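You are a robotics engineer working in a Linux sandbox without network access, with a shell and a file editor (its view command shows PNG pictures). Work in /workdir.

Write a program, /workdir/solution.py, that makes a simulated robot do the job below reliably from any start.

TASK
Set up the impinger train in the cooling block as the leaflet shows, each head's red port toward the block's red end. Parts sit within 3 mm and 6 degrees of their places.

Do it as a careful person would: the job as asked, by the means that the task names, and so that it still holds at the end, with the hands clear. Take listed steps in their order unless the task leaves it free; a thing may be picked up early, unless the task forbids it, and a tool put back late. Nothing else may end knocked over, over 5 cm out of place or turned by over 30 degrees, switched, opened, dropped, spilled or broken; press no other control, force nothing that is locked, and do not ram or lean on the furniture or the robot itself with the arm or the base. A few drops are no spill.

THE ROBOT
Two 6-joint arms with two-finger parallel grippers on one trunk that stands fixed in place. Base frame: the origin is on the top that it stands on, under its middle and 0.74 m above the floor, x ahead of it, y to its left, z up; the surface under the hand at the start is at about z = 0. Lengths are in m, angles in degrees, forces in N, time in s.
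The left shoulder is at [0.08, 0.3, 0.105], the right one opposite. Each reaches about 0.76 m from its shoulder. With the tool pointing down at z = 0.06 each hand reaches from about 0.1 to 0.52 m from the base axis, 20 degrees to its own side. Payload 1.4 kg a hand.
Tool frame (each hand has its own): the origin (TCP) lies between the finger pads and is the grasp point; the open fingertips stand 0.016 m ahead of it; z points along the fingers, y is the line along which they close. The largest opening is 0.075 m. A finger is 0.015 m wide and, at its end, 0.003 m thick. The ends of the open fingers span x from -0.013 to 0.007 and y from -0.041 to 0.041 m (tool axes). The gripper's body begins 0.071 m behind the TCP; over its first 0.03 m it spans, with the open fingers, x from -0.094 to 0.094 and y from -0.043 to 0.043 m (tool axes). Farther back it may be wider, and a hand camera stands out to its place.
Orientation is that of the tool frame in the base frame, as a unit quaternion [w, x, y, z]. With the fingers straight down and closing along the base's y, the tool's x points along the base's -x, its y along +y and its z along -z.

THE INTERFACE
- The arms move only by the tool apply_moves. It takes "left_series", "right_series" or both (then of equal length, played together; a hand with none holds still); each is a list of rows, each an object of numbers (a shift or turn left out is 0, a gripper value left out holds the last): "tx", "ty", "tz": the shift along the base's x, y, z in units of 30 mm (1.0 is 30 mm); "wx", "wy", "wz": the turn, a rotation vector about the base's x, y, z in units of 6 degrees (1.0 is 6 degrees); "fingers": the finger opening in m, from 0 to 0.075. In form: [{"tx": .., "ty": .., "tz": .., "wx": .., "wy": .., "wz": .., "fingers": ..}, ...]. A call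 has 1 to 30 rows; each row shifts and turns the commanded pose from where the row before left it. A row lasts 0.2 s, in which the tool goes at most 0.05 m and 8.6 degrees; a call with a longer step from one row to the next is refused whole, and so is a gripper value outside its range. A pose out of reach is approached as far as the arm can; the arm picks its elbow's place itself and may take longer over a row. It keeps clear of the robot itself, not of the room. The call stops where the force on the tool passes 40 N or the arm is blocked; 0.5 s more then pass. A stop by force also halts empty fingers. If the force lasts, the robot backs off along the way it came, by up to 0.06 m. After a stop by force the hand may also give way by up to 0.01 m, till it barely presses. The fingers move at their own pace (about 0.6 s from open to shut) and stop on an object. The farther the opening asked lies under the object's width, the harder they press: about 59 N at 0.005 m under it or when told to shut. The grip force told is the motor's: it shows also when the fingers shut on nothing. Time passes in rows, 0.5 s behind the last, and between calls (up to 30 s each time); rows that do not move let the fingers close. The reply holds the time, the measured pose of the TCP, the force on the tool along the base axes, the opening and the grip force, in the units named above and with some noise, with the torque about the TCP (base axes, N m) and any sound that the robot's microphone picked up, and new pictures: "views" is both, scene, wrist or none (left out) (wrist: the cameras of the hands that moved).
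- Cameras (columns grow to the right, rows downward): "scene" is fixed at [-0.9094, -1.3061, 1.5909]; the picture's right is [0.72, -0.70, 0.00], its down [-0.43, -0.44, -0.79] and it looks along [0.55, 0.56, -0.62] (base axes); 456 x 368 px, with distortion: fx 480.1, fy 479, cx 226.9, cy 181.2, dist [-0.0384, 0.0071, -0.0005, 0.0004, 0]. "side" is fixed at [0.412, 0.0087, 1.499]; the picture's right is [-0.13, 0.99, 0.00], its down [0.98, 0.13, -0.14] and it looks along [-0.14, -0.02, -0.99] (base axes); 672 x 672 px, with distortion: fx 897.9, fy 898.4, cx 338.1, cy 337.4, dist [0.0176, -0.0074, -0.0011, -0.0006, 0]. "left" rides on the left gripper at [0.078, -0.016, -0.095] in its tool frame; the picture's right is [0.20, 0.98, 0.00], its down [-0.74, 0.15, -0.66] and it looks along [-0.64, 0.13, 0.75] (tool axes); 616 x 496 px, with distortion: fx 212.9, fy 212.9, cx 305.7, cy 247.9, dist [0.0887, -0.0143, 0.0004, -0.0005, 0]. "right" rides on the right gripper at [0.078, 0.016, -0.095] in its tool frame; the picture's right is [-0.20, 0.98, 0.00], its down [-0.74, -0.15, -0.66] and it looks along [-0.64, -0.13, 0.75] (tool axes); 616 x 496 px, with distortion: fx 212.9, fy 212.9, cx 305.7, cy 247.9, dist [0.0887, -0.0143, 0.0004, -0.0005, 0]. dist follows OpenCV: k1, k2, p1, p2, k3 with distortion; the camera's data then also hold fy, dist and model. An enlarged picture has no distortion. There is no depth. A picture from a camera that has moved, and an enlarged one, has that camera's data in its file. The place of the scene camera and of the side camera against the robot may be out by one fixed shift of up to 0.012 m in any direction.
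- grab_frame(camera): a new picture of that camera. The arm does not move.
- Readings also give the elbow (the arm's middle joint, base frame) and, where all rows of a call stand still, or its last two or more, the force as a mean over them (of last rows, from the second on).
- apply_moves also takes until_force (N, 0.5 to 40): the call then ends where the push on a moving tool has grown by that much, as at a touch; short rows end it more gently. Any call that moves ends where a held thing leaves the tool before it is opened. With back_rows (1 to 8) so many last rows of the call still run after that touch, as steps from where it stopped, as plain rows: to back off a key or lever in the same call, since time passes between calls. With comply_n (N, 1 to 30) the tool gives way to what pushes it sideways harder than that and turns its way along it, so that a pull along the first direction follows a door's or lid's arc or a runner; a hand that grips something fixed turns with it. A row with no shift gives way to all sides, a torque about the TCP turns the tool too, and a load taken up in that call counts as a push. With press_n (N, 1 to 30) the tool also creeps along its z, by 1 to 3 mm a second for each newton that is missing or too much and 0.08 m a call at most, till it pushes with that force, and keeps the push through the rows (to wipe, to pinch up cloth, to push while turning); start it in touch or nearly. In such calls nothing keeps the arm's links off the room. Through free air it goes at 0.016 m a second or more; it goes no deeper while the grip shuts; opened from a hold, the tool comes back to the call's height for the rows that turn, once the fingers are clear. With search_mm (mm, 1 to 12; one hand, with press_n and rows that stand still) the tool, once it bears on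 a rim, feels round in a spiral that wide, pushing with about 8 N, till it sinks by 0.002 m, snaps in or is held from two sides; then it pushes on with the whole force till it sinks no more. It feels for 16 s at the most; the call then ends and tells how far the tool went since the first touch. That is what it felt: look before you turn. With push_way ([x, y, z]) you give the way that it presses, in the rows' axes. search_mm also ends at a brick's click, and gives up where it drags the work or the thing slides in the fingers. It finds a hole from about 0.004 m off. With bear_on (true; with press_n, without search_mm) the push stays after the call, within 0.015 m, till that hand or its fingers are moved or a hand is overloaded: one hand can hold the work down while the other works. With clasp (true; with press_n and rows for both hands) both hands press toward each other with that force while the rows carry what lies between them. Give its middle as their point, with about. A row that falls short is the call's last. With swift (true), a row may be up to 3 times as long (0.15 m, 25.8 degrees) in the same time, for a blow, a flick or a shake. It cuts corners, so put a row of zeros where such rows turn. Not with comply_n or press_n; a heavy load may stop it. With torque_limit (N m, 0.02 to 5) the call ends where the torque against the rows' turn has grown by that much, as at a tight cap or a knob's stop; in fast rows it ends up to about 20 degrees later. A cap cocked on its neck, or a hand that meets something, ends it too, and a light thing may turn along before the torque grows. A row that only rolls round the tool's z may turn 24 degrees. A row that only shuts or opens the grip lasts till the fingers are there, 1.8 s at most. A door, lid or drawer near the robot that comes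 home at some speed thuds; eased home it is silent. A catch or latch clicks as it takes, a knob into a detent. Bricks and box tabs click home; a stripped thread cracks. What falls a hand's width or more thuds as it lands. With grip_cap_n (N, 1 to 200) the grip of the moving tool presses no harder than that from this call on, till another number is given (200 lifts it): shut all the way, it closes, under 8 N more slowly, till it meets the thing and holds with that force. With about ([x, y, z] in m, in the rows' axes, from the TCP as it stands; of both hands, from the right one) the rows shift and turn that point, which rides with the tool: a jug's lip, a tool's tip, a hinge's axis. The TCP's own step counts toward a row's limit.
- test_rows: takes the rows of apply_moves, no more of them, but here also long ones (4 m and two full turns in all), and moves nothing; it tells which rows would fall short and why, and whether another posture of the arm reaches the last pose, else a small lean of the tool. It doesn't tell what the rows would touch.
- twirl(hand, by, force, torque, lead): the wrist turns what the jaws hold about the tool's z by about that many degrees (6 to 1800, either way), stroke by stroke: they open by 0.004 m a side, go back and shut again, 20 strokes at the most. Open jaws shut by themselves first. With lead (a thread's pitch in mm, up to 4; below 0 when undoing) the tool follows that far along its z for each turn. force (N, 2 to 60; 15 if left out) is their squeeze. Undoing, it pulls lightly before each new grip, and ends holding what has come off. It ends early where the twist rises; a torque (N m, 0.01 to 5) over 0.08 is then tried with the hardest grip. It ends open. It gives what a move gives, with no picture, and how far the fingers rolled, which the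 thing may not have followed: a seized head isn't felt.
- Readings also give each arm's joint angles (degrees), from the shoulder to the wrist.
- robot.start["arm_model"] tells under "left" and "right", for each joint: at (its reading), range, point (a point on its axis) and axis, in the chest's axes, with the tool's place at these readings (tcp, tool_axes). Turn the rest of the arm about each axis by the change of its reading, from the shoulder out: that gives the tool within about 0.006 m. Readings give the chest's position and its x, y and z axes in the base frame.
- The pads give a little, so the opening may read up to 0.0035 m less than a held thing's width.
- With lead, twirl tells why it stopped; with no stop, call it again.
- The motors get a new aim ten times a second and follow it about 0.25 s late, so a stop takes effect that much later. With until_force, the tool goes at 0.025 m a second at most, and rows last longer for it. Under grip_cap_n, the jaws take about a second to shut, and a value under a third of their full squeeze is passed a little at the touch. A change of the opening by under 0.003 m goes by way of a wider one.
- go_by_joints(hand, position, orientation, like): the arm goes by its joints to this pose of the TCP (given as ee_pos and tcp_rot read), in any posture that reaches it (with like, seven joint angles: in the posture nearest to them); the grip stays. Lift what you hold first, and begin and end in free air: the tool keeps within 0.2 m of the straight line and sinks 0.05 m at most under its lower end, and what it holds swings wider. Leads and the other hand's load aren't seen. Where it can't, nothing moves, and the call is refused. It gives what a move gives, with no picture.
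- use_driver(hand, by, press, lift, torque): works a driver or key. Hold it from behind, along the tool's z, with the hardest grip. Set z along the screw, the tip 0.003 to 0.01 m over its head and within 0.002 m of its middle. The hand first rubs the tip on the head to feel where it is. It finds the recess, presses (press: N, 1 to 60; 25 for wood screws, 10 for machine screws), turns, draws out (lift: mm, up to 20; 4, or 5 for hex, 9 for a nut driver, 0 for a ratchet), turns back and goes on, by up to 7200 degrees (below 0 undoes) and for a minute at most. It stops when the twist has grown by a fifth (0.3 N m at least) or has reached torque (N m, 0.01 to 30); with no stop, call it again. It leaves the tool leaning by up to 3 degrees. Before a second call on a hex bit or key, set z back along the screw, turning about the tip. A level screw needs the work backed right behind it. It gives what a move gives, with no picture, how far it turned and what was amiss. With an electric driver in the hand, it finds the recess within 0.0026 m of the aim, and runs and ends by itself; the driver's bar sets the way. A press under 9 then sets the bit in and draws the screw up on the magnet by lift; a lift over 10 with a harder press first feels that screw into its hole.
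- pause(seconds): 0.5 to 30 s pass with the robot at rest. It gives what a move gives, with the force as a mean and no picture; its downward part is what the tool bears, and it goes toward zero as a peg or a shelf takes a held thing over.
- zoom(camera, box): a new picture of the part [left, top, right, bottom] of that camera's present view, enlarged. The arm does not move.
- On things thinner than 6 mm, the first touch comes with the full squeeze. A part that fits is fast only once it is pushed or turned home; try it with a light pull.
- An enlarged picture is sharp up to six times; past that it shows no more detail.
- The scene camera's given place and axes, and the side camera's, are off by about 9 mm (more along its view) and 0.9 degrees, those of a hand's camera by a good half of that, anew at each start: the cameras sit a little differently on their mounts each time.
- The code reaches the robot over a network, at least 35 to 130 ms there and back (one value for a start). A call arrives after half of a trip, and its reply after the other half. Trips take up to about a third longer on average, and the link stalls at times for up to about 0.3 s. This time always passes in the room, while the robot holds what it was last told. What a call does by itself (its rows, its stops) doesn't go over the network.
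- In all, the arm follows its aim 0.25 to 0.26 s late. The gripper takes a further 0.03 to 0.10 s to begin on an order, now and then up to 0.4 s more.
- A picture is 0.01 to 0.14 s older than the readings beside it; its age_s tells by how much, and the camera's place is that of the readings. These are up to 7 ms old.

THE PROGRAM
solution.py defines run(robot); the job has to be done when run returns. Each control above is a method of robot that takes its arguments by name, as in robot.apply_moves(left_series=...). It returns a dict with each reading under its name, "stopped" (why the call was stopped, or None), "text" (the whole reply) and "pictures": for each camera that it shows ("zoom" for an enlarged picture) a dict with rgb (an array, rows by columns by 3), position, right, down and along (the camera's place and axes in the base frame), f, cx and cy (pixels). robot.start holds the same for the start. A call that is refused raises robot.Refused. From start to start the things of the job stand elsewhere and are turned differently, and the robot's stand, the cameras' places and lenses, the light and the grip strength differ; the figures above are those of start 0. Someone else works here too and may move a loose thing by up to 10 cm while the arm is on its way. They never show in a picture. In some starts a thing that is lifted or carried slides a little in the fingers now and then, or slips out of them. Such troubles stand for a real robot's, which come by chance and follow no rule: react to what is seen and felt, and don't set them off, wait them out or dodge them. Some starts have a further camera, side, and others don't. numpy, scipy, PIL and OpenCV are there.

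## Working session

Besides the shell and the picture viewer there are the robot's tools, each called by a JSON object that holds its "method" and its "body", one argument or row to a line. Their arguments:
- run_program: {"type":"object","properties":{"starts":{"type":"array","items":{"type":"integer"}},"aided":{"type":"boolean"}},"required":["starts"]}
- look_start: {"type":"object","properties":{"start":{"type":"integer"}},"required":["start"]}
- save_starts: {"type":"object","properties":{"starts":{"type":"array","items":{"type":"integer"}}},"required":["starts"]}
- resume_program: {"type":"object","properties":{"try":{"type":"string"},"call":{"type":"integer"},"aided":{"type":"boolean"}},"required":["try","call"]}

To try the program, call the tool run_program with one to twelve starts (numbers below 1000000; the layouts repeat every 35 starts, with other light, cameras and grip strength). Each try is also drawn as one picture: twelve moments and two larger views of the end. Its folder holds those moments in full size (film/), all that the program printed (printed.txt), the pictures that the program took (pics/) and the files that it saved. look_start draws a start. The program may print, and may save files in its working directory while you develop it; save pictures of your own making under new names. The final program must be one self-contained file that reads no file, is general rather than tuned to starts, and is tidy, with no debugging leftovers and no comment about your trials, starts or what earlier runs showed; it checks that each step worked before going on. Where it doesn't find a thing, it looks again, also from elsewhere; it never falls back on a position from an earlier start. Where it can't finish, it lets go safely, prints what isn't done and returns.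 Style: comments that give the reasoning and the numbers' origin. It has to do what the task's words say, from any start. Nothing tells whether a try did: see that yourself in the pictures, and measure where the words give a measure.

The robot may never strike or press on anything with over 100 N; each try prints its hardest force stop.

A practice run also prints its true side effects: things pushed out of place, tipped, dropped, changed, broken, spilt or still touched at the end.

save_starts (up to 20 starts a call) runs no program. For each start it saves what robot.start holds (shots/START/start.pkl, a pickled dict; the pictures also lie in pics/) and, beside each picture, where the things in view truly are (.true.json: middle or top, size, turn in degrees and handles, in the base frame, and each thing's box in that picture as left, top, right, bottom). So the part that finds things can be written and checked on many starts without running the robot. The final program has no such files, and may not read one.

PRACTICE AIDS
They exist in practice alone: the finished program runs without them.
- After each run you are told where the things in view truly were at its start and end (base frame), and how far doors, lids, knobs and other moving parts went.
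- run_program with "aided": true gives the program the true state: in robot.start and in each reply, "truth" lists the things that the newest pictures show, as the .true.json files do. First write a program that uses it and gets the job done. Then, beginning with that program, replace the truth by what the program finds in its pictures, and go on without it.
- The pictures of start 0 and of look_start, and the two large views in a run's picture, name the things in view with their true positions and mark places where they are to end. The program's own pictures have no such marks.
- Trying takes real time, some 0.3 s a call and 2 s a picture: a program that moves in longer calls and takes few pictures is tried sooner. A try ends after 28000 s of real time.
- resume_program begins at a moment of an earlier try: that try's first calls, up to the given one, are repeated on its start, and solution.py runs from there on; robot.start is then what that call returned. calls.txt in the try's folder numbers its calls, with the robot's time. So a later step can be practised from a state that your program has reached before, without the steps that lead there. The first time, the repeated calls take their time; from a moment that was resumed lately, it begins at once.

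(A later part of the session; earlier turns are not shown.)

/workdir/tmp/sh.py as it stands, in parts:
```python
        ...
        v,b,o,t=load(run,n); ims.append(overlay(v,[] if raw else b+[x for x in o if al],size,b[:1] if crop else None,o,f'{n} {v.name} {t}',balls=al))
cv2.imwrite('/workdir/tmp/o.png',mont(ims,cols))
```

{"method": "run_program", "body": {
  "starts": [70,73,74,81,84,90,92,95,96,97,99,104]
}}

```text
start 70: the program ran to its end; ended at 2171 s after 1300 calls; force stops 0; side effects: none; picture: runs/025_start70/film.png
truly, at the start (base frame, m): impinger bottle middle [0.506, 0.276, 0.053], turned -14.0 degrees; impinger bottle middle [0.16, 0.198, 0.053], turned -142.0 degrees; impinger bottle middle [0.269, 0.201, 0.053], turned 123.0 degrees; impinger bottle middle [0.116, 0.079, 0.053], turned 127.0 degrees; impinger head middle [0.169, -0.102, 0.018], turned -139.0 degrees; impinger head middle [0.589, -0.339, 0.018], turned 66.0 degrees; impinger head middle [0.347, -0.185, 0.031], turned 50.0 degrees; impinger head middle [0.487, -0.013, 0.018], turned 7.0 degrees; bridge tube middle [0.428, 0.129, 0.024], turned -139.0 degrees; bridge tube middle [0.337, 0.161, 0.024], turned 145.0 degrees; bridge tube middle [0.31, -0.03, 0.024], turned 99.0 degrees; inlet nozzle middle [0.12, -0.19, 0.021], turned 171.0 degrees; outlet nipple middle [0.479, 0.106, 0.021], turned -79.0 degrees; head stand middle [0.411, -0.326, 0.048], turned 13.0 degrees; display board middle [0.367, 0.575, 0.007], turned -90.0 degrees; cell block middle [0.265, 0.585, 0.011], turned -90.0 degrees
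truly, at the end (base frame, m): impinger bottle middle [0.375, 0.095, 0.059], turned -69.0 degrees; impinger bottle middle [0.375, 0.025, 0.059], turned -151.0 degrees; impinger bottle middle [0.375, -0.045, 0.059], turned 104.0 degrees; impinger bottle middle [0.375, -0.115, 0.059], turned 42.0 degrees; impinger head middle [0.375, 0.025, 0.079], turned -91.0 degrees; impinger head middle [0.375, -0.114, 0.079], turned -90.0 degrees; impinger head middle [0.376, -0.045, 0.079], turned -90.0 degrees; impinger head middle [0.375, 0.095, 0.079], turned -90.0 degrees; bridge tube middle [0.375, 0.06, 0.144], turned 90.0 degrees; bridge tube middle [0.375, -0.01, 0.144], turned 91.0 degrees; bridge tube middle [0.375, -0.08, 0.144], turned -91.0 degrees; inlet nozzle middle [0.375, 0.105, 0.141], turned -121.0 degrees; outlet nipple middle [0.375, -0.125, 0.141], turned -97.0 degrees; cell block middle [0.265, 0.585, 0.011], turned -90.0 degrees; display board middle [0.367, 0.575, 0.007], turned -90.0 degrees; air pump middle [0.445, 0.625, 0.022], turned 0.0 degrees
Trying again: the head was not where it had been.
Trying again: the head was not where it had been.
Trying again: the head was not where it had been.
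Trying again: the head was not where it had been.
Trying again: the head was not where it had been.
Trying again: the head was not where it had been.
The impinger train is set up.

start 73: the program ran to its end; ended at 1196 s after 800 calls; force stops 0; side effects: none; picture: runs/025_start73/film.png
truly, at the start (base frame, m): impinger bottle middle [0.469, -0.025, 0.053], turned -94.0 degrees; impinger bottle middle [0.139, 0.09, 0.053], turned 19.0 degrees; impinger bottle middle [0.355, 0.283, 0.053], turned 9.0 degrees; impinger bottle middle [0.239, 0.182, 0.053], turned 97.0 degrees; impinger head middle [0.596, -0.379, 0.018], turned -16.0 degrees; impinger head middle [0.313, -0.411, 0.018], turned 121.0 degrees; impinger head middle [0.421, -0.226, 0.018], turned 96.0 degrees; impinger head middle [0.416, -0.41, 0.018], turned 118.0 degrees; bridge tube middle [0.305, 0.139, 0.024], turned -23.0 degrees; bridge tube middle [0.285, 0.255, 0.024], turned 97.0 degrees; bridge tube middle [0.454, 0.084, 0.024], turned 138.0 degrees; inlet nozzle middle [0.174, -0.302, 0.021], turned -81.0 degrees; outlet nipple middle [0.405, 0.188, 0.021], turned -62.0 degrees; head stand middle [0.457, -0.344, 0.048], turned -8.0 degrees; display board middle [0.367, 0.525, 0.007], turned -90.0 degrees; battery cell middle [0.283, 0.535, 0.016], turned 90.0 degrees
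truly, at the end (base frame, m): impinger bottle middle [0.375, -0.025, 0.059], turned -88.0 degrees; impinger bottle middle [0.375, 0.045, 0.059], turned 57.0 degrees; impinger bottle middle [0.375, -0.095, 0.059], turned 6.0 degrees; impinger bottle middle [0.375, -0.165, 0.059], turned 68.0 degrees; impinger head middle [0.375, -0.095, 0.079], turned -90.0 degrees; impinger head middle [0.375, -0.026, 0.079], turned -91.0 degrees; impinger head middle [0.376, 0.045, 0.079], turned -90.0 degrees; impinger head middle [0.375, -0.165, 0.079], turned -90.0 degrees; bridge tube middle [0.375, -0.061, 0.144], turned -90.0 degrees; bridge tube middle [0.376, 0.01, 0.144], turned 90.0 degrees; bridge tube middle [0.375, -0.129, 0.144], turned 90.0 degrees; inlet nozzle middle [0.376, 0.055, 0.141], turned -68.0 degrees; outlet nipple middle [0.376, -0.175, 0.141], turned -36.0 degrees; battery cell middle [0.247, 0.535, 0.016], turned -90.0 degrees; battery cell middle [0.283, 0.535, 0.016], turned 90.0 degrees; cell block middle [0.265, 0.535, 0.011], turned -90.0 degrees
The impinger train is set up.

start 74: the program ran to its end; ended at 1297 s after 804 calls; force stops 0; side effects: none; picture: runs/025_start74/film.png
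truly, at the start (base frame, m): impinger bottle middle [0.456, 0.433, 0.053], turned -168.0 degrees; impinger bottle middle [0.361, 0.455, 0.053], turned -15.0 degrees; impinger bottle middle [0.118, 0.499, 0.053], turned -93.0 degrees; impinger bottle middle [0.307, 0.159, 0.053], turned 36.0 degrees; impinger head middle [0.501, -0.077, 0.018], turned -160.0 degrees; impinger head middle [0.388, -0.003, 0.018], turned -52.0 degrees; impinger head middle [0.292, -0.028, 0.018], turned -142.0 degrees; impinger head middle [0.173, 0.112, 0.018], turned 23.0 degrees; bridge tube middle [0.332, 0.412, 0.024], turned -2.0 degrees; bridge tube middle [0.228, 0.417, 0.024], turned -170.0 degrees; bridge tube middle [0.283, 0.053, 0.024], turned -94.0 degrees; inlet nozzle middle [0.132, 0.279, 0.021], turned 95.0 degrees; outlet nipple middle [0.321, 0.035, 0.021], turned -7.0 degrees; battery cell middle [0.247, 0.785, 0.016], turned -90.0 degrees; cell block middle [0.265, 0.785, 0.011], turned -90.0 degrees; battery cell middle [0.283, 0.785, 0.016], turned 90.0 degrees
truly, at the end (base frame, m): impinger bottle middle [0.375, 0.225, 0.059], turned 112.0 degrees; impinger bottle middle [0.375, 0.295, 0.059], turned -72.0 degrees; impinger bottle middle [0.375, 0.155, 0.059], turned 159.0 degrees; impinger bottle middle [0.375, 0.085, 0.059], turned -19.0 degrees; impinger head middle [0.375, 0.155, 0.079], turned -90.0 degrees; impinger head middle [0.375, 0.296, 0.079], turned -90.0 degrees; impinger head middle [0.375, 0.085, 0.079], turned -89.0 degrees; impinger head middle [0.375, 0.225, 0.079], turned -90.0 degrees; bridge tube middle [0.375, 0.189, 0.144], turned -91.0 degrees; bridge tube middle [0.375, 0.261, 0.144], turned 90.0 degrees; bridge tube middle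 [0.375, 0.119, 0.144], turned -89.0 degrees; inlet nozzle middle [0.375, 0.306, 0.141], turned -12.0 degrees; outlet nipple middle [0.376, 0.074, 0.141], turned 26.0 degrees; battery cell middle [0.247, 0.785, 0.016], turned -90.0 degrees; battery cell middle [0.283, 0.785, 0.016], turned 90.0 degrees; cell block middle [0.265, 0.785, 0.011], turned -90.0 degrees
Trying again: something holds the right hand back.
Trying again: something holds the left hand back.
Trying again: the nipple lies otherwise than it seemed.
The impinger train is set up.

start 81: the program ran to its end; ended at 1342 s after 848 calls; force stops 0; side effects: none; picture: runs/025_start81/film.png
truly, at the start (base frame, m): impinger bottle middle [0.048, 0.114, 0.053], turned -133.0 degrees; impinger bottle middle [0.277, -0.01, 0.053], turned 94.0 degrees; impinger bottle middle [0.294, 0.204, 0.053], turned -25.0 degrees; impinger bottle middle [0.178, 0.241, 0.053], turned 129.0 degrees; impinger head middle [0.39, -0.256, 0.018], turned -23.0 degrees; impinger head middle [0.164, -0.476, 0.018], turned -20.0 degrees; impinger head middle [0.329, -0.322, 0.024], turned 65.0 degrees; impinger head middle [0.141, -0.417, 0.018], turned -180.0 degrees; bridge tube middle [0.063, -0.152, 0.024], turned -89.0 degrees; bridge tube middle [0.397, 0.055, 0.024], turned -52.0 degrees; bridge tube middle [0.427, -0.063, 0.024], turned 85.0 degrees; inlet nozzle middle [0.139, -0.117, 0.021], turned 119.0 degrees; outlet nipple middle [0.284, -0.173, 0.021], turned 56.0 degrees; head stand middle [0.289, -0.378, 0.048], turned 9.0 degrees; display board middle [0.317, 0.525, 0.007], turned -90.0 degrees; air pump middle [0.395, 0.575, 0.022], turned 0.0 degrees
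truly, at the end (base frame, m): impinger bottle middle [0.325, -0.025, 0.059], turned -84.0 degrees; impinger bottle middle [0.325, 0.045, 0.059], turned 101.0 degrees; impinger bottle middle [0.325, -0.095, 0.059], turned -81.0 degrees; impinger bottle middle [0.325, -0.165, 0.059], turned 24.0 degrees; impinger head middle [0.326, -0.025, 0.079], turned -92.0 degrees; impinger head middle [0.325, 0.045, 0.079], turned -90.0 degrees; impinger head middle [0.325, -0.094, 0.079], turned -90.0 degrees; impinger head middle [0.325, -0.164, 0.079], turned -89.0 degrees; bridge tube middle [0.325, -0.129, 0.144], turned 90.0 degrees; bridge tube middle [0.325, -0.06, 0.144], turned -90.0 degrees; bridge tube middle [0.326, 0.01, 0.144], turned 91.0 degrees; inlet nozzle middle [0.325, 0.055, 0.141], turned 143.0 degrees; outlet nipple middle [0.326, -0.175, 0.141], turned 138.0 degrees; battery cell middle [0.197, 0.535, 0.016], turned -90.0 degrees; cell block middle [0.215, 0.535, 0.011], turned -90.0 degrees; display board middle [0.317, 0.525, 0.007], turned -90.0 degrees
Trying again: something holds the right hand back.
Trying again: something holds the right hand back.
Trying again: something holds the right hand back.
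Trying again: something holds the right hand back.
Trying again: something holds the right hand back.
Trying again: the head has slid in the fingers.
The impinger train is set up.

start 84: the program ran to its end; ended at 1055 s after 749 calls; force stops 0; side effects: none; picture: runs/025_start84/film.png
truly, at the start (base frame, m): impinger bottle middle [0.223, 0.173, 0.053], turned -22.0 degrees; impinger bottle middle [0.455, 0.213, 0.053], turned -56.0 degrees; impinger bottle middle [0.389, 0.216, 0.053], turned -112.0 degrees; impinger bottle middle [0.17, 0.053, 0.053], turned -67.0 degrees; impinger head middle [0.518, -0.38, 0.018], turned 167.0 degrees; impinger head middle [0.315, -0.48, 0.018], turned 96.0 degrees; impinger head middle [0.175, -0.406, 0.018], turned 171.0 degrees; impinger head middle [0.446, -0.058, 0.018], turned 168.0 degrees; bridge tube middle [0.395, 0.076, 0.007], turned -128.0 degrees; bridge tube middle [0.397, -0.236, 0.031], turned 125.0 degrees; bridge tube middle [0.128, -0.132, 0.024], turned -166.0 degrees; inlet nozzle middle [0.335, -0.035, 0.021], turned -155.0 degrees; outlet nipple middle [0.336, 0.138, 0.021], turned 118.0 degrees; head stand middle [0.335, -0.38, 0.048], turned 0.0 degrees; display board middle [0.367, 0.475, 0.007], turned -90.0 degrees; battery cell middle [0.283, 0.485, 0.016], turned 90.0 degrees
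truly, at the end (base frame, m): impinger bottle middle [0.375, -0.005, 0.059], turned -43.0 degrees; impinger bottle middle [0.375, -0.075, 0.059], turned -30.0 degrees; impinger bottle middle [0.375, -0.145, 0.059], turned -83.0 degrees; impinger bottle middle [0.375, -0.215, 0.059], turned -160.0 degrees; impinger head middle [0.376, -0.145, 0.079], turned -90.0 degrees; impinger head middle [0.375, -0.075, 0.079], turned -90.0 degrees; impinger head middle [0.375, -0.215, 0.079], turned -90.0 degrees; impinger head middle [0.375, -0.005, 0.079], turned -90.0 degrees; bridge tube middle [0.375, -0.179, 0.144], turned 89.0 degrees; bridge tube middle [0.375, -0.039, 0.144], turned 90.0 degrees; bridge tube middle [0.375, -0.11, 0.144], turned -89.0 degrees; inlet nozzle middle [0.375, 0.006, 0.141], turned -74.0 degrees; outlet nipple middle [0.375, -0.225, 0.141], turned 79.0 degrees; battery cell middle [0.247, 0.485, 0.016], turned -90.0 degrees; battery cell middle [0.283, 0.485, 0.016], turned 90.0 degrees; cell block middle [0.265, 0.485, 0.011], turned -90.0 degrees
Trying again: the right arm was stopped: stopped in row 8 (right hand): the held thing left the tool; the commanded pose is now the measured one.
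The impinger train is set up.

start 90: the program ran to its end; ended at 1469 s after 875 calls; force stops 0; side effects: none; picture: runs/025_start90/film.png
truly, at the start (base frame, m): impinger bottle middle [0.384, 0.184, 0.053], turned 131.0 degrees; impinger bottle middle [0.237, -0.274, 0.053], turned 13.0 degrees; impinger bottle middle [0.16, 0.049, 0.053], turned -58.0 degrees; impinger bottle middle [0.413, 0.298, 0.053], turned -156.0 degrees; impinger head middle [0.314, -0.061, 0.012], turned 34.0 degrees; impinger head middle [0.38, -0.441, 0.018], turned 151.0 degrees; impinger head middle [0.396, -0.304, 0.018], turned -99.0 degrees; impinger head middle [0.461, 0.005, 0.018], turned -154.0 degrees; bridge tube middle [0.083, -0.171, 0.024], turned -22.0 degrees; bridge tube middle [0.175, 0.127, 0.024], turned 102.0 degrees; bridge tube middle [0.336, 0.051, 0.024], turned -79.0 degrees; inlet nozzle middle [0.442, -0.185, 0.021], turned -115.0 degrees; outlet nipple middle [0.325, -0.033, 0.008], turned 123.0 degrees; head stand middle [0.354, -0.359, 0.048], turned -1.0 degrees; display board middle [0.367, 0.525, 0.007], turned -90.0 degrees; battery cell middle [0.283, 0.535, 0.016], turned 90.0 degrees
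truly, at the end (base frame, m): impinger bottle middle [0.375, 0.045, 0.059], turned 90.0 degrees; impinger bottle middle [0.375, -0.025, 0.059], turned 120.0 degrees; impinger bottle middle [0.375, -0.095, 0.059], turned -106.0 degrees; impinger bottle middle [0.375, -0.165, 0.059], turned -151.0 degrees; impinger head middle [0.375, -0.095, 0.079], turned -90.0 degrees; impinger head middle [0.376, -0.165, 0.079], turned -91.0 degrees; impinger head middle [0.375, -0.026, 0.079], turned -90.0 degrees; impinger head middle [0.375, 0.045, 0.079], turned -90.0 degrees; bridge tube middle [0.375, -0.06, 0.144], turned 90.0 degrees; bridge tube middle [0.375, 0.01, 0.144], turned 90.0 degrees; bridge tube middle [0.376, -0.129, 0.144], turned 90.0 degrees; inlet nozzle middle [0.375, 0.056, 0.141], turned -132.0 degrees; outlet nipple middle [0.376, -0.175, 0.141], turned 43.0 degrees; battery cell middle [0.247, 0.535, 0.016], turned -90.0 degrees; battery cell middle [0.283, 0.535, 0.016], turned 90.0 degrees; cell block middle [0.265, 0.535, 0.011], turned -90.0 degrees
Trying again: the nipple lies otherwise than it seemed.
Trying again: the bridge lies otherwise than it seemed.
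Trying again: the bridge has slid in the fingers.
The impinger train is set up.

start 92: the program ran to its end; ended at 1043 s after 702 calls; force stops 0; side effects: none; picture: runs/025_start92/film.png
truly, at the start (base frame, m): impinger bottle middle [0.402, 0.019, 0.053], turned 98.0 degrees; impinger bottle middle [0.473, -0.019, 0.053], turned 171.0 degrees; impinger bottle middle [0.483, 0.113, 0.053], turned 66.0 degrees; impinger bottle middle [0.437, -0.221, 0.053], turned -34.0 degrees; impinger head middle [0.367, -0.543, 0.018], turned -157.0 degrees; impinger head middle [0.48, -0.329, 0.018], turned 180.0 degrees; impinger head middle [0.462, -0.402, 0.018], turned -169.0 degrees; impinger head middle [0.179, -0.4, 0.018], turned 141.0 degrees; bridge tube middle [0.399, -0.039, 0.031], turned -134.0 degrees; bridge tube middle [0.118, -0.067, 0.024], turned 86.0 degrees; bridge tube middle [0.146, 0.085, 0.024], turned -143.0 degrees; inlet nozzle middle [0.492, -0.188, 0.021], turned 51.0 degrees; outlet nipple middle [0.199, -0.107, 0.021], turned -137.0 degrees; display board middle [0.367, 0.425, 0.007], turned -90.0 degrees; head stand middle [0.334, -0.455, 0.048], turned -2.0 degrees; battery cell middle [0.283, 0.435, 0.016], turned 90.0 degrees
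truly, at the end (base frame, m): impinger bottle middle [0.375, -0.055, 0.059], turned 79.0 degrees; impinger bottle middle [0.375, -0.125, 0.059], turned -164.0 degrees; impinger bottle middle [0.375, -0.195, 0.059], turned 115.0 degrees; impinger bottle middle [0.375, -0.265, 0.059], turned -72.0 degrees; impinger head middle [0.376, -0.195, 0.079], turned -90.0 degrees; impinger head middle [0.376, -0.125, 0.079], turned -90.0 degrees; impinger head middle [0.376, -0.265, 0.079], turned -91.0 degrees; impinger head middle [0.375, -0.054, 0.079], turned -90.0 degrees; bridge tube middle [0.375, -0.09, 0.144], turned -89.0 degrees; bridge tube middle [0.376, -0.16, 0.144], turned -90.0 degrees; bridge tube middle [0.376, -0.229, 0.144], turned 90.0 degrees; inlet nozzle middle [0.375, -0.044, 0.141], turned 60.0 degrees; outlet nipple middle [0.375, -0.275, 0.141], turned -53.0 degrees; battery cell middle [0.247, 0.435, 0.016], turned -90.0 degrees; head stand middle [0.334, -0.455, 0.048], turned -2.0 degrees; battery cell middle [0.283, 0.435, 0.016], turned 90.0 degrees
The impinger train is set up.

start 95: the program ran to its end; ended at 1194 s after 824 calls; force stops 0; side effects: none; picture: runs/025_start95/film.png
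truly, at the start (base frame, m): impinger bottle middle [0.322, 0.265, 0.053], turned -100.0 degrees; impinger bottle middle [0.322, 0.331, 0.053], turned -90.0 degrees; impinger bottle middle [0.228, 0.259, 0.053], turned 126.0 degrees; impinger bottle middle [0.468, -0.021, 0.053], turned -166.0 degrees; impinger head middle [0.473, -0.111, 0.011], turned -105.0 degrees; impinger head middle [0.487, -0.13, 0.012], turned 138.0 degrees; impinger head middle [0.447, -0.384, 0.018], turned -5.0 degrees; impinger head middle [0.066, -0.101, 0.018], turned -108.0 degrees; bridge tube middle [0.113, -0.057, 0.024], turned -173.0 degrees; bridge tube middle [0.44, 0.091, 0.024], turned -52.0 degrees; bridge tube middle [0.169, -0.122, 0.024], turned -159.0 degrees; inlet nozzle middle [0.171, 0.056, 0.021], turned -103.0 degrees; outlet nipple middle [0.113, 0.131, 0.021], turned -74.0 degrees; head stand middle [0.376, -0.301, 0.048], turned -3.0 degrees; display board middle [0.367, 0.575, 0.007], turned -90.0 degrees; battery cell middle [0.283, 0.585, 0.016], turned 90.0 degrees
truly, at the end (base frame, m): impinger bottle middle [0.375, 0.025, 0.059], turned -157.0 degrees; impinger bottle middle [0.375, 0.095, 0.059], turned -157.0 degrees; impinger bottle middle [0.375, -0.045, 0.059], turned 120.0 degrees; impinger bottle middle [0.375, -0.115, 0.059], turned -147.0 degrees; impinger head middle [0.375, 0.026, 0.079], turned -91.0 degrees; impinger head middle [0.375, -0.045, 0.079], turned -90.0 degrees; impinger head middle [0.375, -0.115, 0.079], turned -90.0 degrees; impinger head middle [0.375, 0.096, 0.079], turned -91.0 degrees; bridge tube middle [0.375, -0.079, 0.144], turned 90.0 degrees; bridge tube middle [0.375, 0.06, 0.144], turned -90.0 degrees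; bridge tube middle [0.375, -0.01, 0.144], turned -90.0 degrees; inlet nozzle middle [0.376, 0.106, 0.141], turned -155.0 degrees; outlet nipple middle [0.375, -0.125, 0.141], turned -73.0 degrees; battery cell middle [0.247, 0.585, 0.016], turned -90.0 degrees; battery cell middle [0.283, 0.585, 0.016], turned 90.0 degrees; cell block middle [0.265, 0.585, 0.011], turned -90.0 degrees
Trying again: the head was not where it had been.
Trying again: the head lies otherwise than it seemed.
The impinger train is set up.

start 96: the program ran to its end; ended at 1121 s after 749 calls; force stops 0; side effects: none; picture: runs/025_start96/film.png
truly, at the start (base frame, m): impinger bottle middle [0.136, -0.075, 0.053], turned -81.0 degrees; impinger bottle middle [0.421, -0.112, 0.053], turned -42.0 degrees; impinger bottle middle [0.135, -0.214, 0.053], turned 161.0 degrees; impinger bottle middle [0.349, 0.053, 0.053], turned -13.0 degrees; impinger head middle [0.433, -0.487, 0.018], turned 99.0 degrees; impinger head middle [0.184, -0.631, 0.018], turned -179.0 degrees; impinger head middle [0.424, -0.426, 0.018], turned 1.0 degrees; impinger head middle [0.27, -0.669, 0.018], turned 71.0 degrees; bridge tube middle [0.137, -0.34, 0.024], turned -97.0 degrees; bridge tube middle [0.121, -0.476, 0.024], turned 106.0 degrees; bridge tube middle [0.328, -0.114, 0.024], turned -113.0 degrees; inlet nozzle middle [0.416, -0.685, 0.021], turned -24.0 degrees; outlet nipple middle [0.457, -0.296, 0.021], turned 93.0 degrees; air pump middle [0.445, 0.325, 0.022], turned 0.0 degrees; display board middle [0.367, 0.275, 0.007], turned -90.0 degrees; battery cell middle [0.283, 0.285, 0.016], turned 90.0 degrees
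truly, at the end (base frame, m): impinger bottle middle [0.375, -0.205, 0.059], turned -147.0 degrees; impinger bottle middle [0.375, -0.275, 0.059], turned -73.0 degrees; impinger bottle middle [0.375, -0.345, 0.059], turned 86.0 degrees; impinger bottle middle [0.375, -0.415, 0.059], turned -119.0 degrees; impinger head middle [0.375, -0.275, 0.079], turned -89.0 degrees; impinger head middle [0.376, -0.345, 0.079], turned -91.0 degrees; impinger head middle [0.376, -0.415, 0.079], turned -89.0 degrees; impinger head middle [0.375, -0.205, 0.079], turned -89.0 degrees; bridge tube middle [0.376, -0.38, 0.144], turned -90.0 degrees; bridge tube middle [0.375, -0.24, 0.144], turned 89.0 degrees; bridge tube middle [0.376, -0.31, 0.144], turned -90.0 degrees; inlet nozzle middle [0.376, -0.195, 0.141], turned 38.0 degrees; outlet nipple middle [0.376, -0.426, 0.141], turned -71.0 degrees; head stand middle [0.335, -0.58, 0.048], turned 0.0 degrees; fittings block middle [0.25, -0.31, 0.01], turned -90.0 degrees; battery cell middle [0.247, 0.285, 0.016], turned -90.0 degrees
The impinger train is set up.

start 97: the program ran to its end; ended at 1166 s after 817 calls; force stops 0; side effects: none; picture: runs/025_start97/film.png
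truly, at the start (base frame, m): impinger bottle middle [0.42, 0.357, 0.053], turned -173.0 degrees; impinger bottle middle [0.165, 0.114, 0.053], turned 175.0 degrees; impinger bottle middle [0.289, 0.377, 0.053], turned 29.0 degrees; impinger bottle middle [0.315, 0.062, 0.053], turned -132.0 degrees; impinger head middle [0.474, -0.1, 0.018], turned -62.0 degrees; impinger head middle [0.466, 0.049, 0.013], turned 144.0 degrees; impinger head middle [0.159, -0.079, 0.018], turned -100.0 degrees; impinger head middle [0.324, -0.104, 0.018], turned -47.0 degrees; bridge tube middle [0.3, -0.053, 0.024], turned -162.0 degrees; bridge tube middle [0.314, 0.256, 0.006], turned -152.0 degrees; bridge tube middle [0.482, 0.084, 0.006], turned 134.0 degrees; inlet nozzle middle [0.455, 0.125, 0.021], turned -39.0 degrees; outlet nipple middle [0.463, 0.314, 0.021], turned -177.0 degrees; head stand middle [0.335, -0.18, 0.048], turned 0.0 degrees; fittings block middle [0.25, 0.09, 0.01], turned -90.0 degrees; leaflet middle [0.624, 0.13, 0.133], turned -90.0 degrees
truly, at the end (base frame, m): impinger bottle middle [0.375, 0.125, 0.059], turned 151.0 degrees; impinger bottle middle [0.375, 0.195, 0.059], turned -168.0 degrees; impinger bottle middle [0.375, 0.055, 0.059], turned 8.0 degrees; impinger bottle middle [0.375, -0.015, 0.059], turned -150.0 degrees; impinger head middle [0.375, 0.054, 0.079], turned -89.0 degrees; impinger head middle [0.376, 0.195, 0.079], turned -90.0 degrees; impinger head middle [0.375, 0.124, 0.079], turned -91.0 degrees; impinger head middle [0.375, -0.015, 0.079], turned -89.0 degrees; bridge tube middle [0.375, 0.16, 0.144], turned 89.0 degrees; bridge tube middle [0.375, 0.09, 0.144], turned 91.0 degrees; bridge tube middle [0.375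, 0.02, 0.144], turned 89.0 degrees; inlet nozzle middle [0.376, 0.206, 0.141], turned -14.0 degrees; outlet nipple middle [0.375, -0.025, 0.141], turned 85.0 degrees; battery cell middle [0.247, 0.685, 0.016], turned -90.0 degrees; battery cell middle [0.283, 0.685, 0.016], turned 90.0 degrees; cell block middle [0.265, 0.685, 0.011], turned -90.0 degrees
Trying again: the head lies otherwise than it seemed.
Trying again: the head lies otherwise than it seemed.
The impinger train is set up.

start 99: the program ran to its end; ended at 1245 s after 867 calls; force stops 0; side effects: none; picture: runs/025_start99/film.png
truly, at the start (base frame, m): impinger bottle middle [0.301, 0.378, 0.053], turned 17.0 degrees; impinger bottle middle [0.46, 0.196, 0.053], turned -70.0 degrees; impinger bottle middle [0.422, 0.339, 0.053], turned 134.0 degrees; impinger bottle middle [0.453, 0.048, 0.053], turned 15.0 degrees; impinger head middle [0.233, -0.272, 0.018], turned -71.0 degrees; impinger head middle [0.161, -0.215, 0.018], turned -147.0 degrees; impinger head middle [0.512, -0.166, 0.018], turned -30.0 degrees; impinger head middle [0.472, -0.041, 0.018], turned -43.0 degrees; bridge tube middle [0.273, -0.116, 0.024], turned 166.0 degrees; bridge tube middle [0.187, -0.028, 0.024], turned -83.0 degrees; bridge tube middle [0.315, -0.051, 0.024], turned -90.0 degrees; inlet nozzle middle [0.453, -0.286, 0.021], turned 61.0 degrees; outlet nipple middle [0.177, 0.135, 0.021], turned 107.0 degrees; head stand middle [0.32, -0.198, 0.048], turned 2.0 degrees; fittings block middle [0.25, 0.09, 0.01], turned -90.0 degrees; leaflet middle [0.624, 0.13, 0.133], turned -90.0 degrees
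truly, at the end (base frame, m): impinger bottle middle [0.375, 0.195, 0.059], turned -49.0 degrees; impinger bottle middle [0.375, 0.125, 0.059], turned -85.0 degrees; impinger bottle middle [0.375, 0.055, 0.059], turned 81.0 degrees; impinger bottle middle [0.375, -0.015, 0.059], turned 36.0 degrees; impinger head middle [0.375, 0.055, 0.079], turned -90.0 degrees; impinger head middle [0.375, -0.015, 0.079], turned -91.0 degrees; impinger head middle [0.376, 0.125, 0.079], turned -91.0 degrees; impinger head middle [0.375, 0.195, 0.079], turned -89.0 degrees; bridge tube middle [0.375, 0.09, 0.144], turned 89.0 degrees; bridge tube middle [0.376, 0.159, 0.144], turned -90.0 degrees; bridge tube middle [0.375, 0.019, 0.144], turned -90.0 degrees; inlet nozzle middle [0.376, 0.206, 0.141], turned 79.0 degrees; outlet nipple middle [0.375, -0.026, 0.141], turned 18.0 degrees; battery cell middle [0.247, 0.685, 0.016], turned -90.0 degrees; battery cell middle [0.283, 0.685, 0.016], turned 90.0 degrees; cell block middle [0.265, 0.685, 0.011], turned -90.0 degrees
Trying again: the nozzle does not sit properly.
Trying again: the nozzle does not sit properly.
The impinger train is set up.

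start 104: the program ran to its end; ended at 1146 s after 730 calls; force stops 0; side effects: none; picture: runs/025_start104/film.png
truly, at the start (base frame, m): impinger bottle middle [0.449, -0.021, 0.053], turned -2.0 degrees; impinger bottle middle [0.307, -0.193, 0.053], turned -24.0 degrees; impinger bottle middle [0.337, -0.016, 0.053], turned -77.0 degrees; impinger bottle middle [0.323, -0.101, 0.053], turned -113.0 degrees; impinger head middle [0.154, -0.454, 0.018], turned -75.0 degrees; impinger head middle [0.185, -0.58, 0.018], turned -142.0 degrees; impinger head middle [0.427, -0.203, 0.013], turned -103.0 degrees; impinger head middle [0.369, -0.505, 0.018], turned -38.0 degrees; bridge tube middle [0.152, -0.005, 0.024], turned 129.0 degrees; bridge tube middle [0.444, -0.466, 0.024], turned 79.0 degrees; bridge tube middle [0.317, -0.397, 0.024], turned 17.0 degrees; inlet nozzle middle [0.312, -0.512, 0.021], turned 1.0 degrees; outlet nipple middle [0.396, -0.047, 0.021], turned -1.0 degrees; air pump middle [0.445, 0.325, 0.022], turned 0.0 degrees; display board middle [0.367, 0.275, 0.007], turned -90.0 degrees; battery cell middle [0.283, 0.285, 0.016], turned 90.0 degrees
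truly, at the end (base frame, m): impinger bottle middle [0.375, -0.275, 0.059], turned -58.0 degrees; impinger bottle middle [0.375, -0.205, 0.059], turned -39.0 degrees; impinger bottle middle [0.375, -0.345, 0.059], turned -157.0 degrees; impinger bottle middle [0.375, -0.415, 0.059], turned -165.0 degrees; impinger head middle [0.375, -0.275, 0.079], turned -90.0 degrees; impinger head middle [0.376, -0.415, 0.079], turned -90.0 degrees; impinger head middle [0.376, -0.205, 0.079], turned -90.0 degrees; impinger head middle [0.375, -0.345, 0.079], turned -89.0 degrees; bridge tube middle [0.376, -0.24, 0.144], turned 89.0 degrees; bridge tube middle [0.375, -0.31, 0.144], turned 90.0 degrees; bridge tube middle [0.375, -0.38, 0.144], turned 90.0 degrees; inlet nozzle middle [0.376, -0.195, 0.141], turned 70.0 degrees; outlet nipple middle [0.376, -0.426, 0.141], turned 58.0 degrees; head stand middle [0.335, -0.58, 0.048], turned 0.0 degrees; fittings block middle [0.25, -0.31, 0.01], turned -90.0 degrees; battery cell middle [0.247, 0.285, 0.016], turned -90.0 degrees
Trying again: the fingers did not close on the head as they should.
Trying again: the head lies otherwise than it seemed.
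The impinger train is set up.
```

```bash
cd /workdir; cp solution.py tmp/solution_025.py; cp -r src tmp/src_bak7; ls runs/025_start70; ls runs/025_start70/film; ls runs/025_start70/pics | wc -l; ls runs/025_start70/pics | sed -n '1,6p;$p'; head -c 900 runs/025_start70/calls.txt; cat runs/025_start70/printed.txt | head -20; df -h . | tail -1
```

```text
calls.txt
film
film.png
pics
printed.txt
solution.py
00_0s.png
01_53s.png
02_112s.png
03_203s.png
04_320s.png
05_499s.png
06_720s.png
07_894s.png
08_1106s.png
09_1439s.png
10_1773s.png
11_2171s.png
1406
000_left.json
000_left.png
000_right.json
000_right.png
000_scene.json
000_scene.png
999_zoom.png
1 1.6 s apply_moves
2 4.7 s apply_moves
3 6.1 s apply_moves
4 9.2 s apply_moves
5 9.3 s zoom
6 9.7 s zoom
7 13.5 s apply_moves
8 13.7 s zoom
9 16.6 s apply_moves
10 16.8 s zoom
11 19.6 s apply_moves
12 19.8 s zoom
13 22.2 s apply_moves
14 22.3 s zoom
15 27.4 s apply_moves
16 27.5 s zoom
17 33.4 s apply_moves
18 33.6 s zoom
19 37.8 s apply_moves
20 37.9 s zoom
21 42.3 s apply_moves
22 42.4 s zoom
23 45.1 s apply_moves
24 45.2 s zoom
25 47.5 s apply_moves
26 47.6 s zoom
27 50.6 s apply_moves
28 50.7 s zoom
29 53.2 s apply_moves
30 53.3 s zoom
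31 55.9 s apply_moves
32 56.1 s zoom
33 60.6 s apply_moves
34 60.8 s zoom
35 61.0 s zoom
36 61.3 s zoom
37 62.5 s zoom
38 63.2 s zoom
39 63.8 s zoom
40 64.2 s zoom
41 64.5 s zoom
42 65.1 s zoom
43 65.7 s zoom
44 66.5 s zoom
45 69.9 s zoom
46 71.8 s zoom
47 73.2 s zoom
48 76.3 s zoom
49 80.4 s zoom
50 82.2 s zoom
51 86.1 s zoom
52 90.4 s zoom
53 92.0 sTrying again: the head was not where it had been.
Trying again: the head was not where it had been.
Trying again: the head was not where it had been.
Trying again: the head was not where it had been.
Trying again: the head was not where it had been.
Trying again: the head was not where it had been.
The impinger train is set up.
/dev/vda        252G   19G   63G  24% /
```

View /workdir/runs/025_start70/film.png

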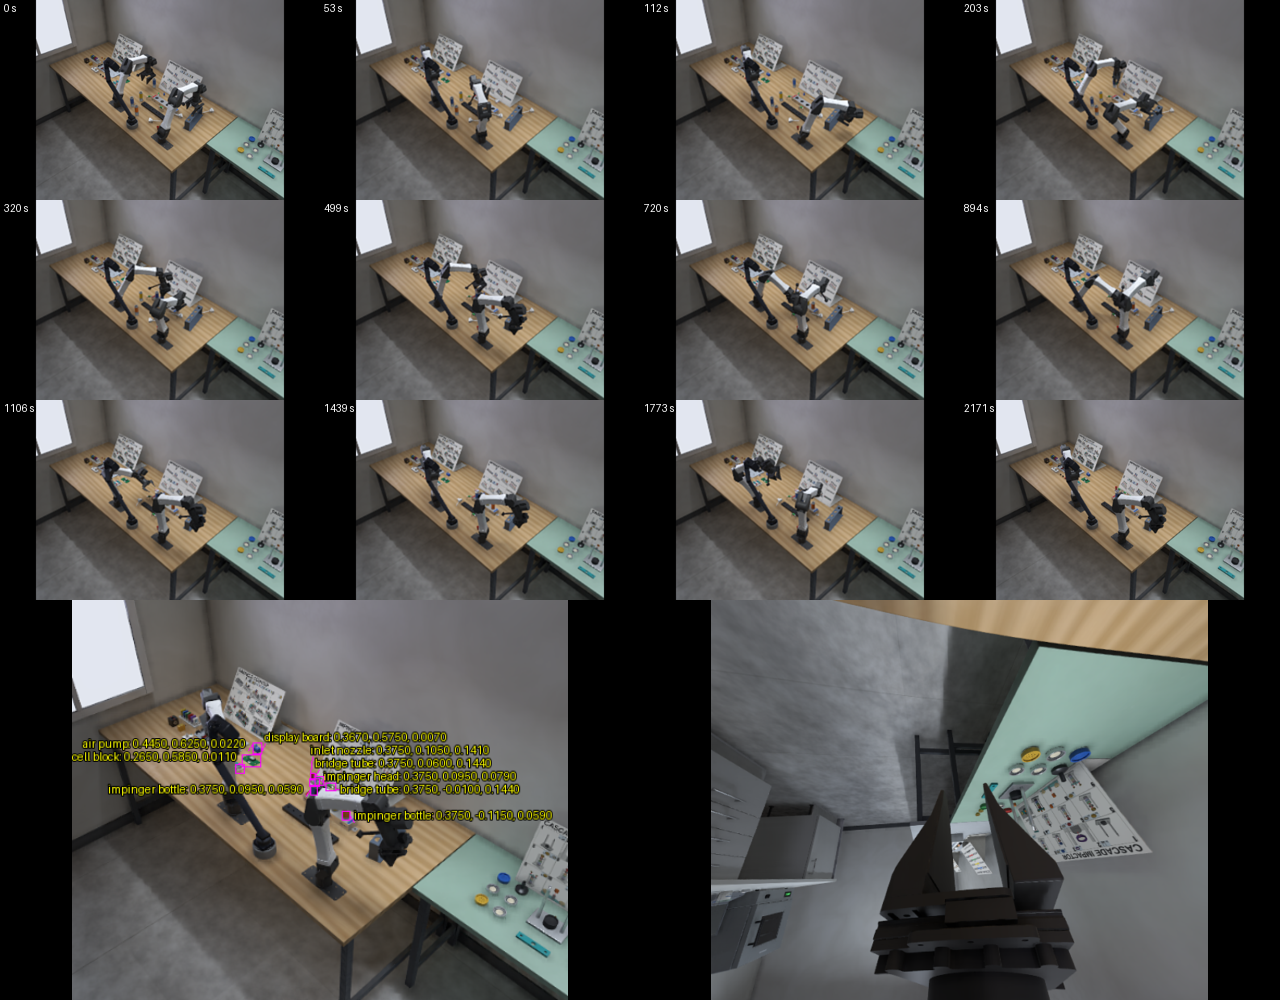

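```bash
cd /workdir; cat > tmp/tl.py <<'EOF'
import sys,glob,json,re
import numpy as np
d=glob.glob(f'/workdir/runs/{sys.argv[1].replace("_","_start")}')[0]
rows=[l.split() for l in open(d+'/calls.txt')]
out='';last=-1
for r in rows:
    n,t=int(r[0]),float(r[1])
    if n%100==1: out+=f'\n{n:4d} {t:5.0f} '
    out+='z' if r[3]=='zoom' else '.'
print(out)
EOF
python3 tmp/tl.py 025_70; cat runs/025_start70/pics/999_zoom.json; ls runs/025_start70/pics | grep -v zoom
```

```text
   1     2 ....zz.z.z.z.z.z.z.z.z.z.z.z.z.z.zzzzzzzzzzzzzzzzzzzz.z.z.z..zz.z.z.z.z.z.z.z.zzzzzzzz.zzzz.z.z.z.z.
 101   180 zz.z.zz.........z.z......z.zz......z.zzzz....zzz..zzz....zzz..zzz.....zz.zz........z..zzz.......zzz.
 201   312 .zzz......zz.zz........z..zz.....zz......zz..z.......z.zz......zz......zz.zz......z..zzz.....zzz....
 301   478 ..zzz...z..........z..z.........z.z.....z.z..........z.z.zz.z..zzz.z.zz.z.zzz.zzzzzzzzzzzzzz.z.zz...
 401   688 ..z.zzz........zzz......zzz...z........z..z...........z.zzz........z...z..........z.zzz.z.zz.....z.z
 501   881 zz.......zzz..zzz......zzz...z.........z..z........z.zz.......z...z........z.z...z.zzzzzzzzzzzzzzzzz
 601  1065 zzzzzzz.z.zzzzzzzzzzz.zzzzzzzzzzz.zzzzzzzzzzz.zzz.z.zzzzzzzzz.zz..zzzzzzzzzzzzzzzzzzzzzzzzz.z.zz.z.z
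 701  1207 zzzzzzzzzzzzzzzzzzzzzzz.z.zzzzzzzzzzz.zzzzzzzzzzz.zzzzzzzzzzz.zzzzzzz.zzzzzzzzzzz..zz.z..z.z...zz.z.
 801  1376 zzzzzzzzzzzzzzzzzzzzzzzz.z...z...z.zzzzzzzzzzz.zzzzzzzzzzz.zzzzzzzzzzz.zzzz.z..z.z.zzzzzzzzzzz.zz...
 901  1547 z..z.zz...z.zzzzzzzzzzzzzzzzzzzzzzzz.z.zz..z..zzzzzzzzzzzzzzzzzzzzzzzz.z.zzzzzz.z.zzzzzzzzzzz.zzzzzz
1001  1745 zzzzz.zzzzz.zzzzzz.zz..z.zz.....z.z.......zzz..zzz.......zzz......zzz.zz.........zz..z.............z
1101  1901 ..zz.....z.zzz.....zz......zzz.zz.......z.zzzz......zzz......zzz.....zzz..zzz......z..zzz...zzz.....
1201  2046 .zzz..zz......z..zzz....zzz.....zzz..zz.........z.zz........zz..zz.....zz.zzzzzz.zzzzzzzzzzzzzzzzz..
{"position": [0.0583, -0.2444, 1.117], "right": [0.6951, -0.7189, 0.0], "down": [-0.6653, -0.6432, -0.3791], "along": [0.2726, 0.2635, -0.9253], "f": 855.2, "cx": 488.9, "cy": 367.0, "age_s": 0.119}000_left.json
000_left.png
000_right.json
000_right.png
000_scene.json
000_scene.png
000_side.json
000_side.png
```

```bash
cd /workdir; cat > tmp/pz.py <<'EOF'
import sys,glob,json,cv2,os
import numpy as np
W,cols=int(sys.argv[1]),int(sys.argv[2]); ims=[]
for a in sys.argv[3:]:
    if '_' in a: d=glob.glob(f'/workdir/runs/{a.replace("_","_start")}')[0]; tag=a.split('_')[1]; continue
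    lo,_,hi=a.partition('-')
    for n in range(int(lo),int(hi or lo)+1):
        f=f'{d}/pics/{n:03d}_zoom.png'
        if os.path.exists(f):
            im=cv2.imread(f); k=min(W/im.shape[1],W*.8/im.shape[0]); im=cv2.resize(im,None,fx=k,fy=k,interpolation=cv2.INTER_AREA)
            im=np.clip(im*min(1.6,150/max(np.percentile(im[...,2],60),1)),0,255).astype('u1')
            for c,t in (((0,0,0),3),((0,255,255),1)): cv2.putText(im,f'{tag}:{n}',(3,14),0,.45,c,t)
            ims.append(im)
h=int(W*.8)+1; o=np.zeros(((len(ims)+cols-1)//cols*h,cols*W,3),'u1')
for k,i in enumerate(ims): o[k//cols*h:k//cols*h+i.shape[0],k%cols*W:k%cols*W+i.shape[1]]=i
cv2.imwrite('/workdir/tmp/o.png',o)
EOF
python3 tmp/pz.py 260 6 025_70 577-586 649-654 662-668 692-701 782-800 824-835 875-883 897-912 936-946 1019-1035
```

```text
(no output)
```

View /workdir/tmp/o.png

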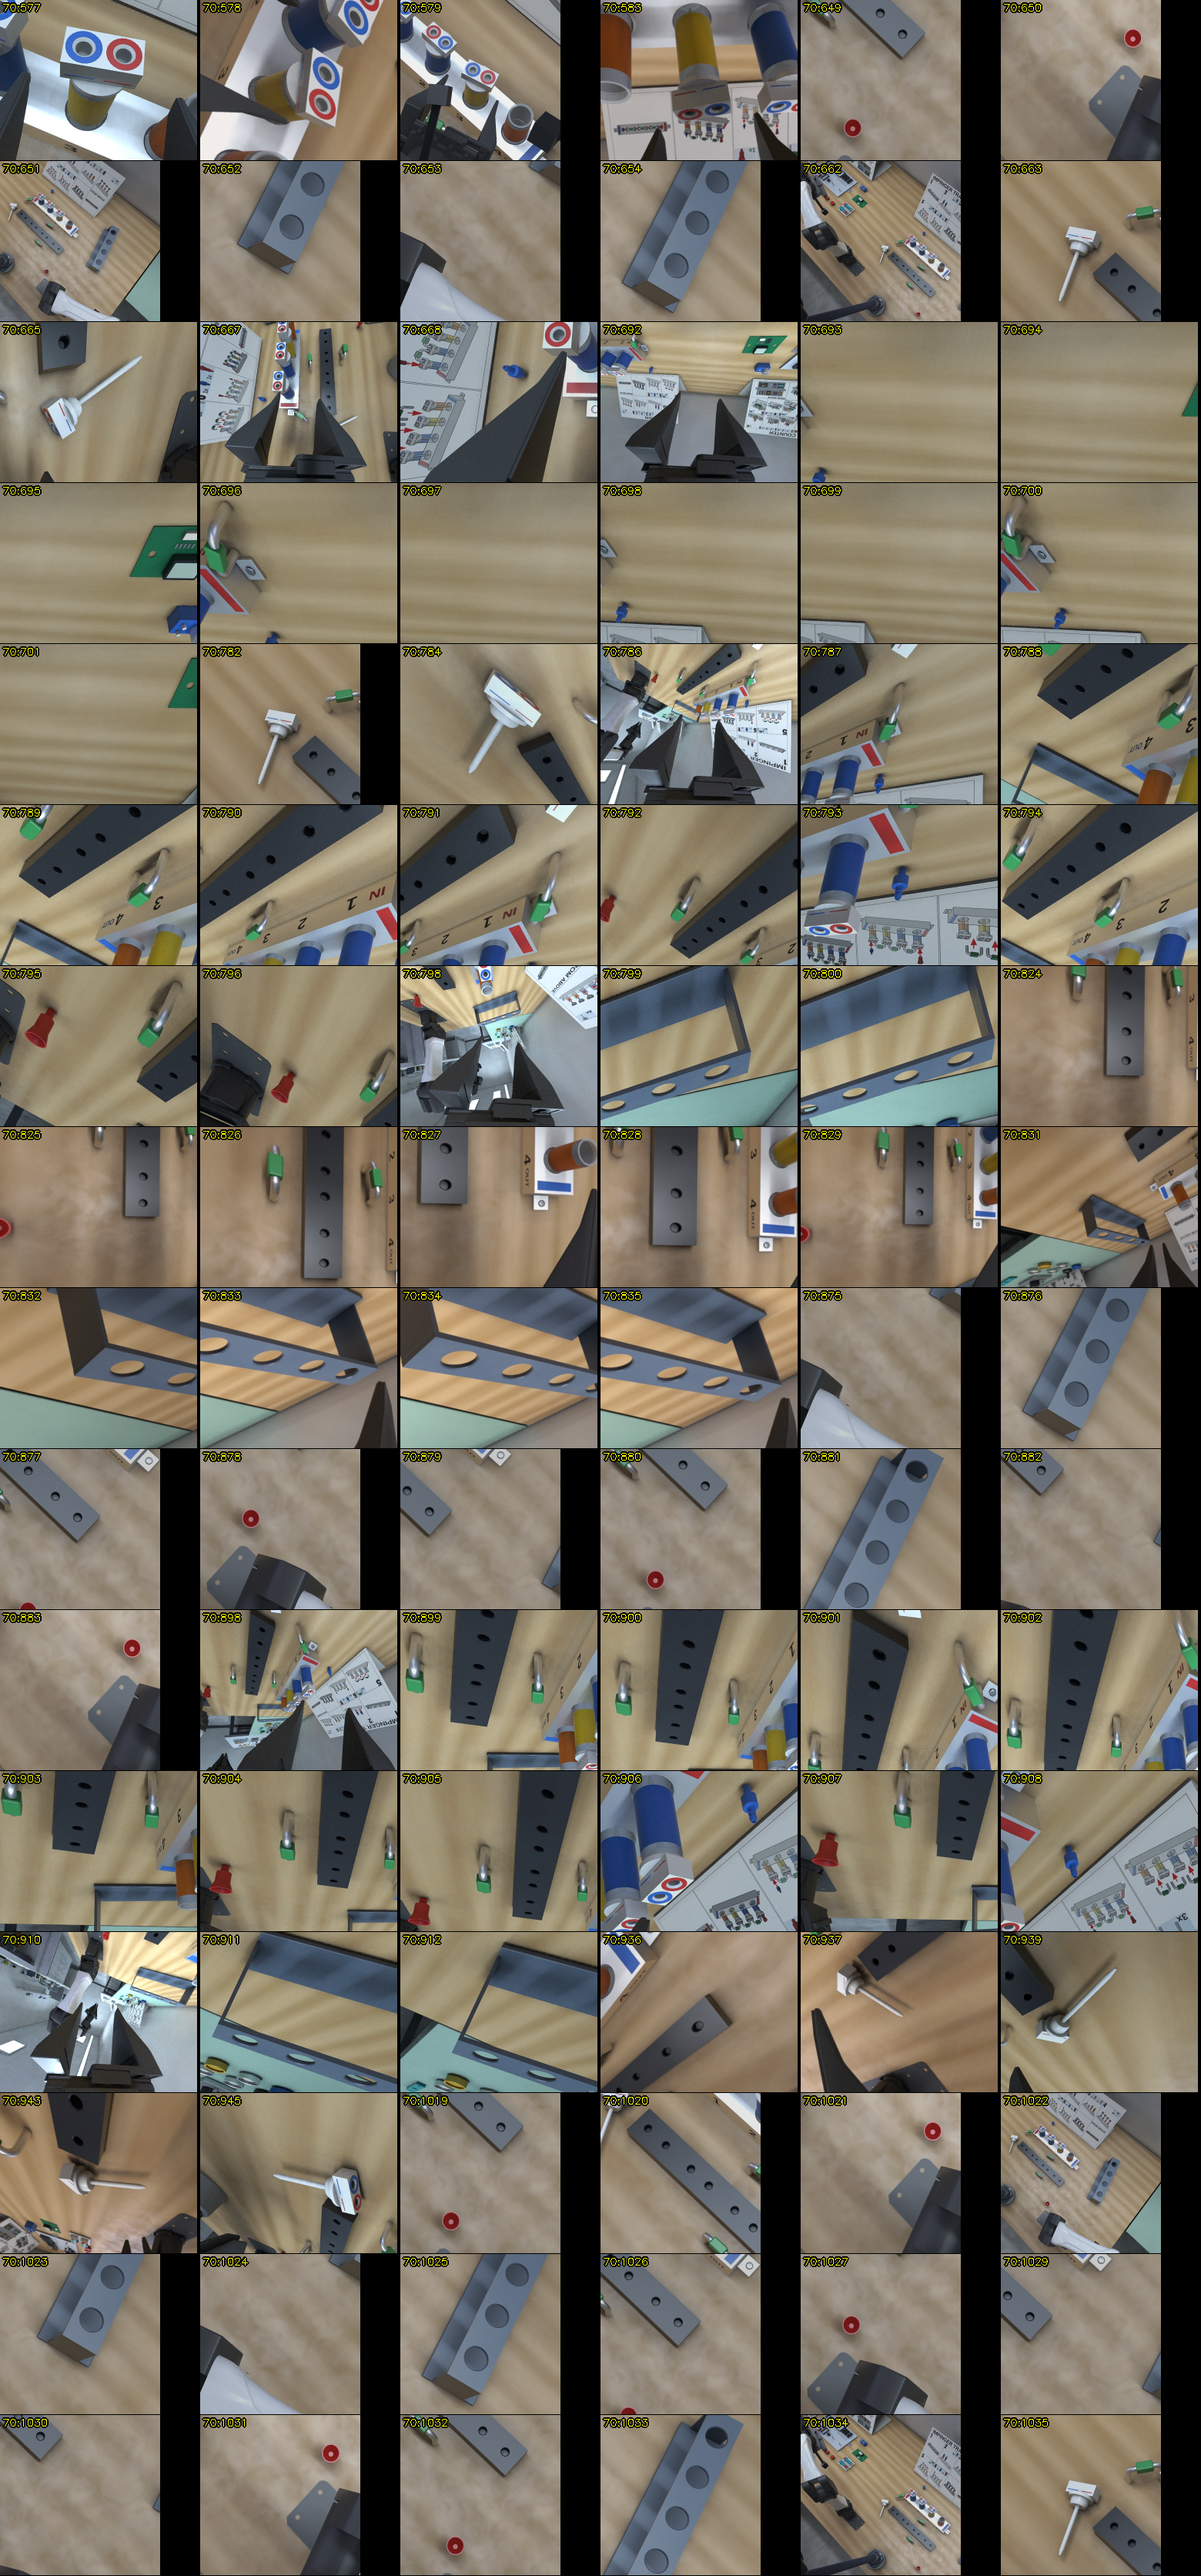

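```bash
cd /workdir; python3 tmp/pz.py 250 6 025_70 334 340 342 353 355 357 358 360 363-365 367 369 370 372 374-376 393 395 396 403 405 609 647 665 689 691 692 725 784 786 789 791 795 796 798 826 830 834 878 881 883 896 897 901 904 906 907 911 939 941 942 945 973 982 1021 1022 1024 1026 1027 1033 1035
```

```text
(no output)
```

```bash
cd /workdir; python3 - <<'EOF'
import glob,os
d='runs/025_start70'
z=[int(l.split()[0]) for l in open(d+'/calls.txt') if 'zoom' in l]
p=sorted(int(os.path.basename(f).split('_')[0]) for f in glob.glob(d+'/pics/*zoom.png'))
print(len(z),len(p),z[:8],p[:8],z[-3:],p[-3:], set(z)==set(p))
print([n for n in z if n>570 and n<1060 and n-1 not in z])
EOF
```

```text
699 699 [5, 6, 8, 10, 12, 14, 16, 18] [6, 7, 10, 12, 15, 17, 20, 23] [1296, 1297, 1298] [1365, 1366, 1367] False
[576, 578, 582, 584, 609, 611, 623, 635, 647, 651, 653, 663, 667, 693, 695, 698, 700, 725, 727, 739, 751, 763, 771, 784, 787, 790, 792, 796, 799, 801, 826, 830, 834, 836, 848, 860, 872, 877, 880, 882, 884, 896, 901, 904, 906, 911, 913, 938, 940, 944, 947, 972, 974, 981, 983, 995, 1007, 1013, 1020, 1024, 1026, 1033, 1035, 1043, 1048, 1058]
```

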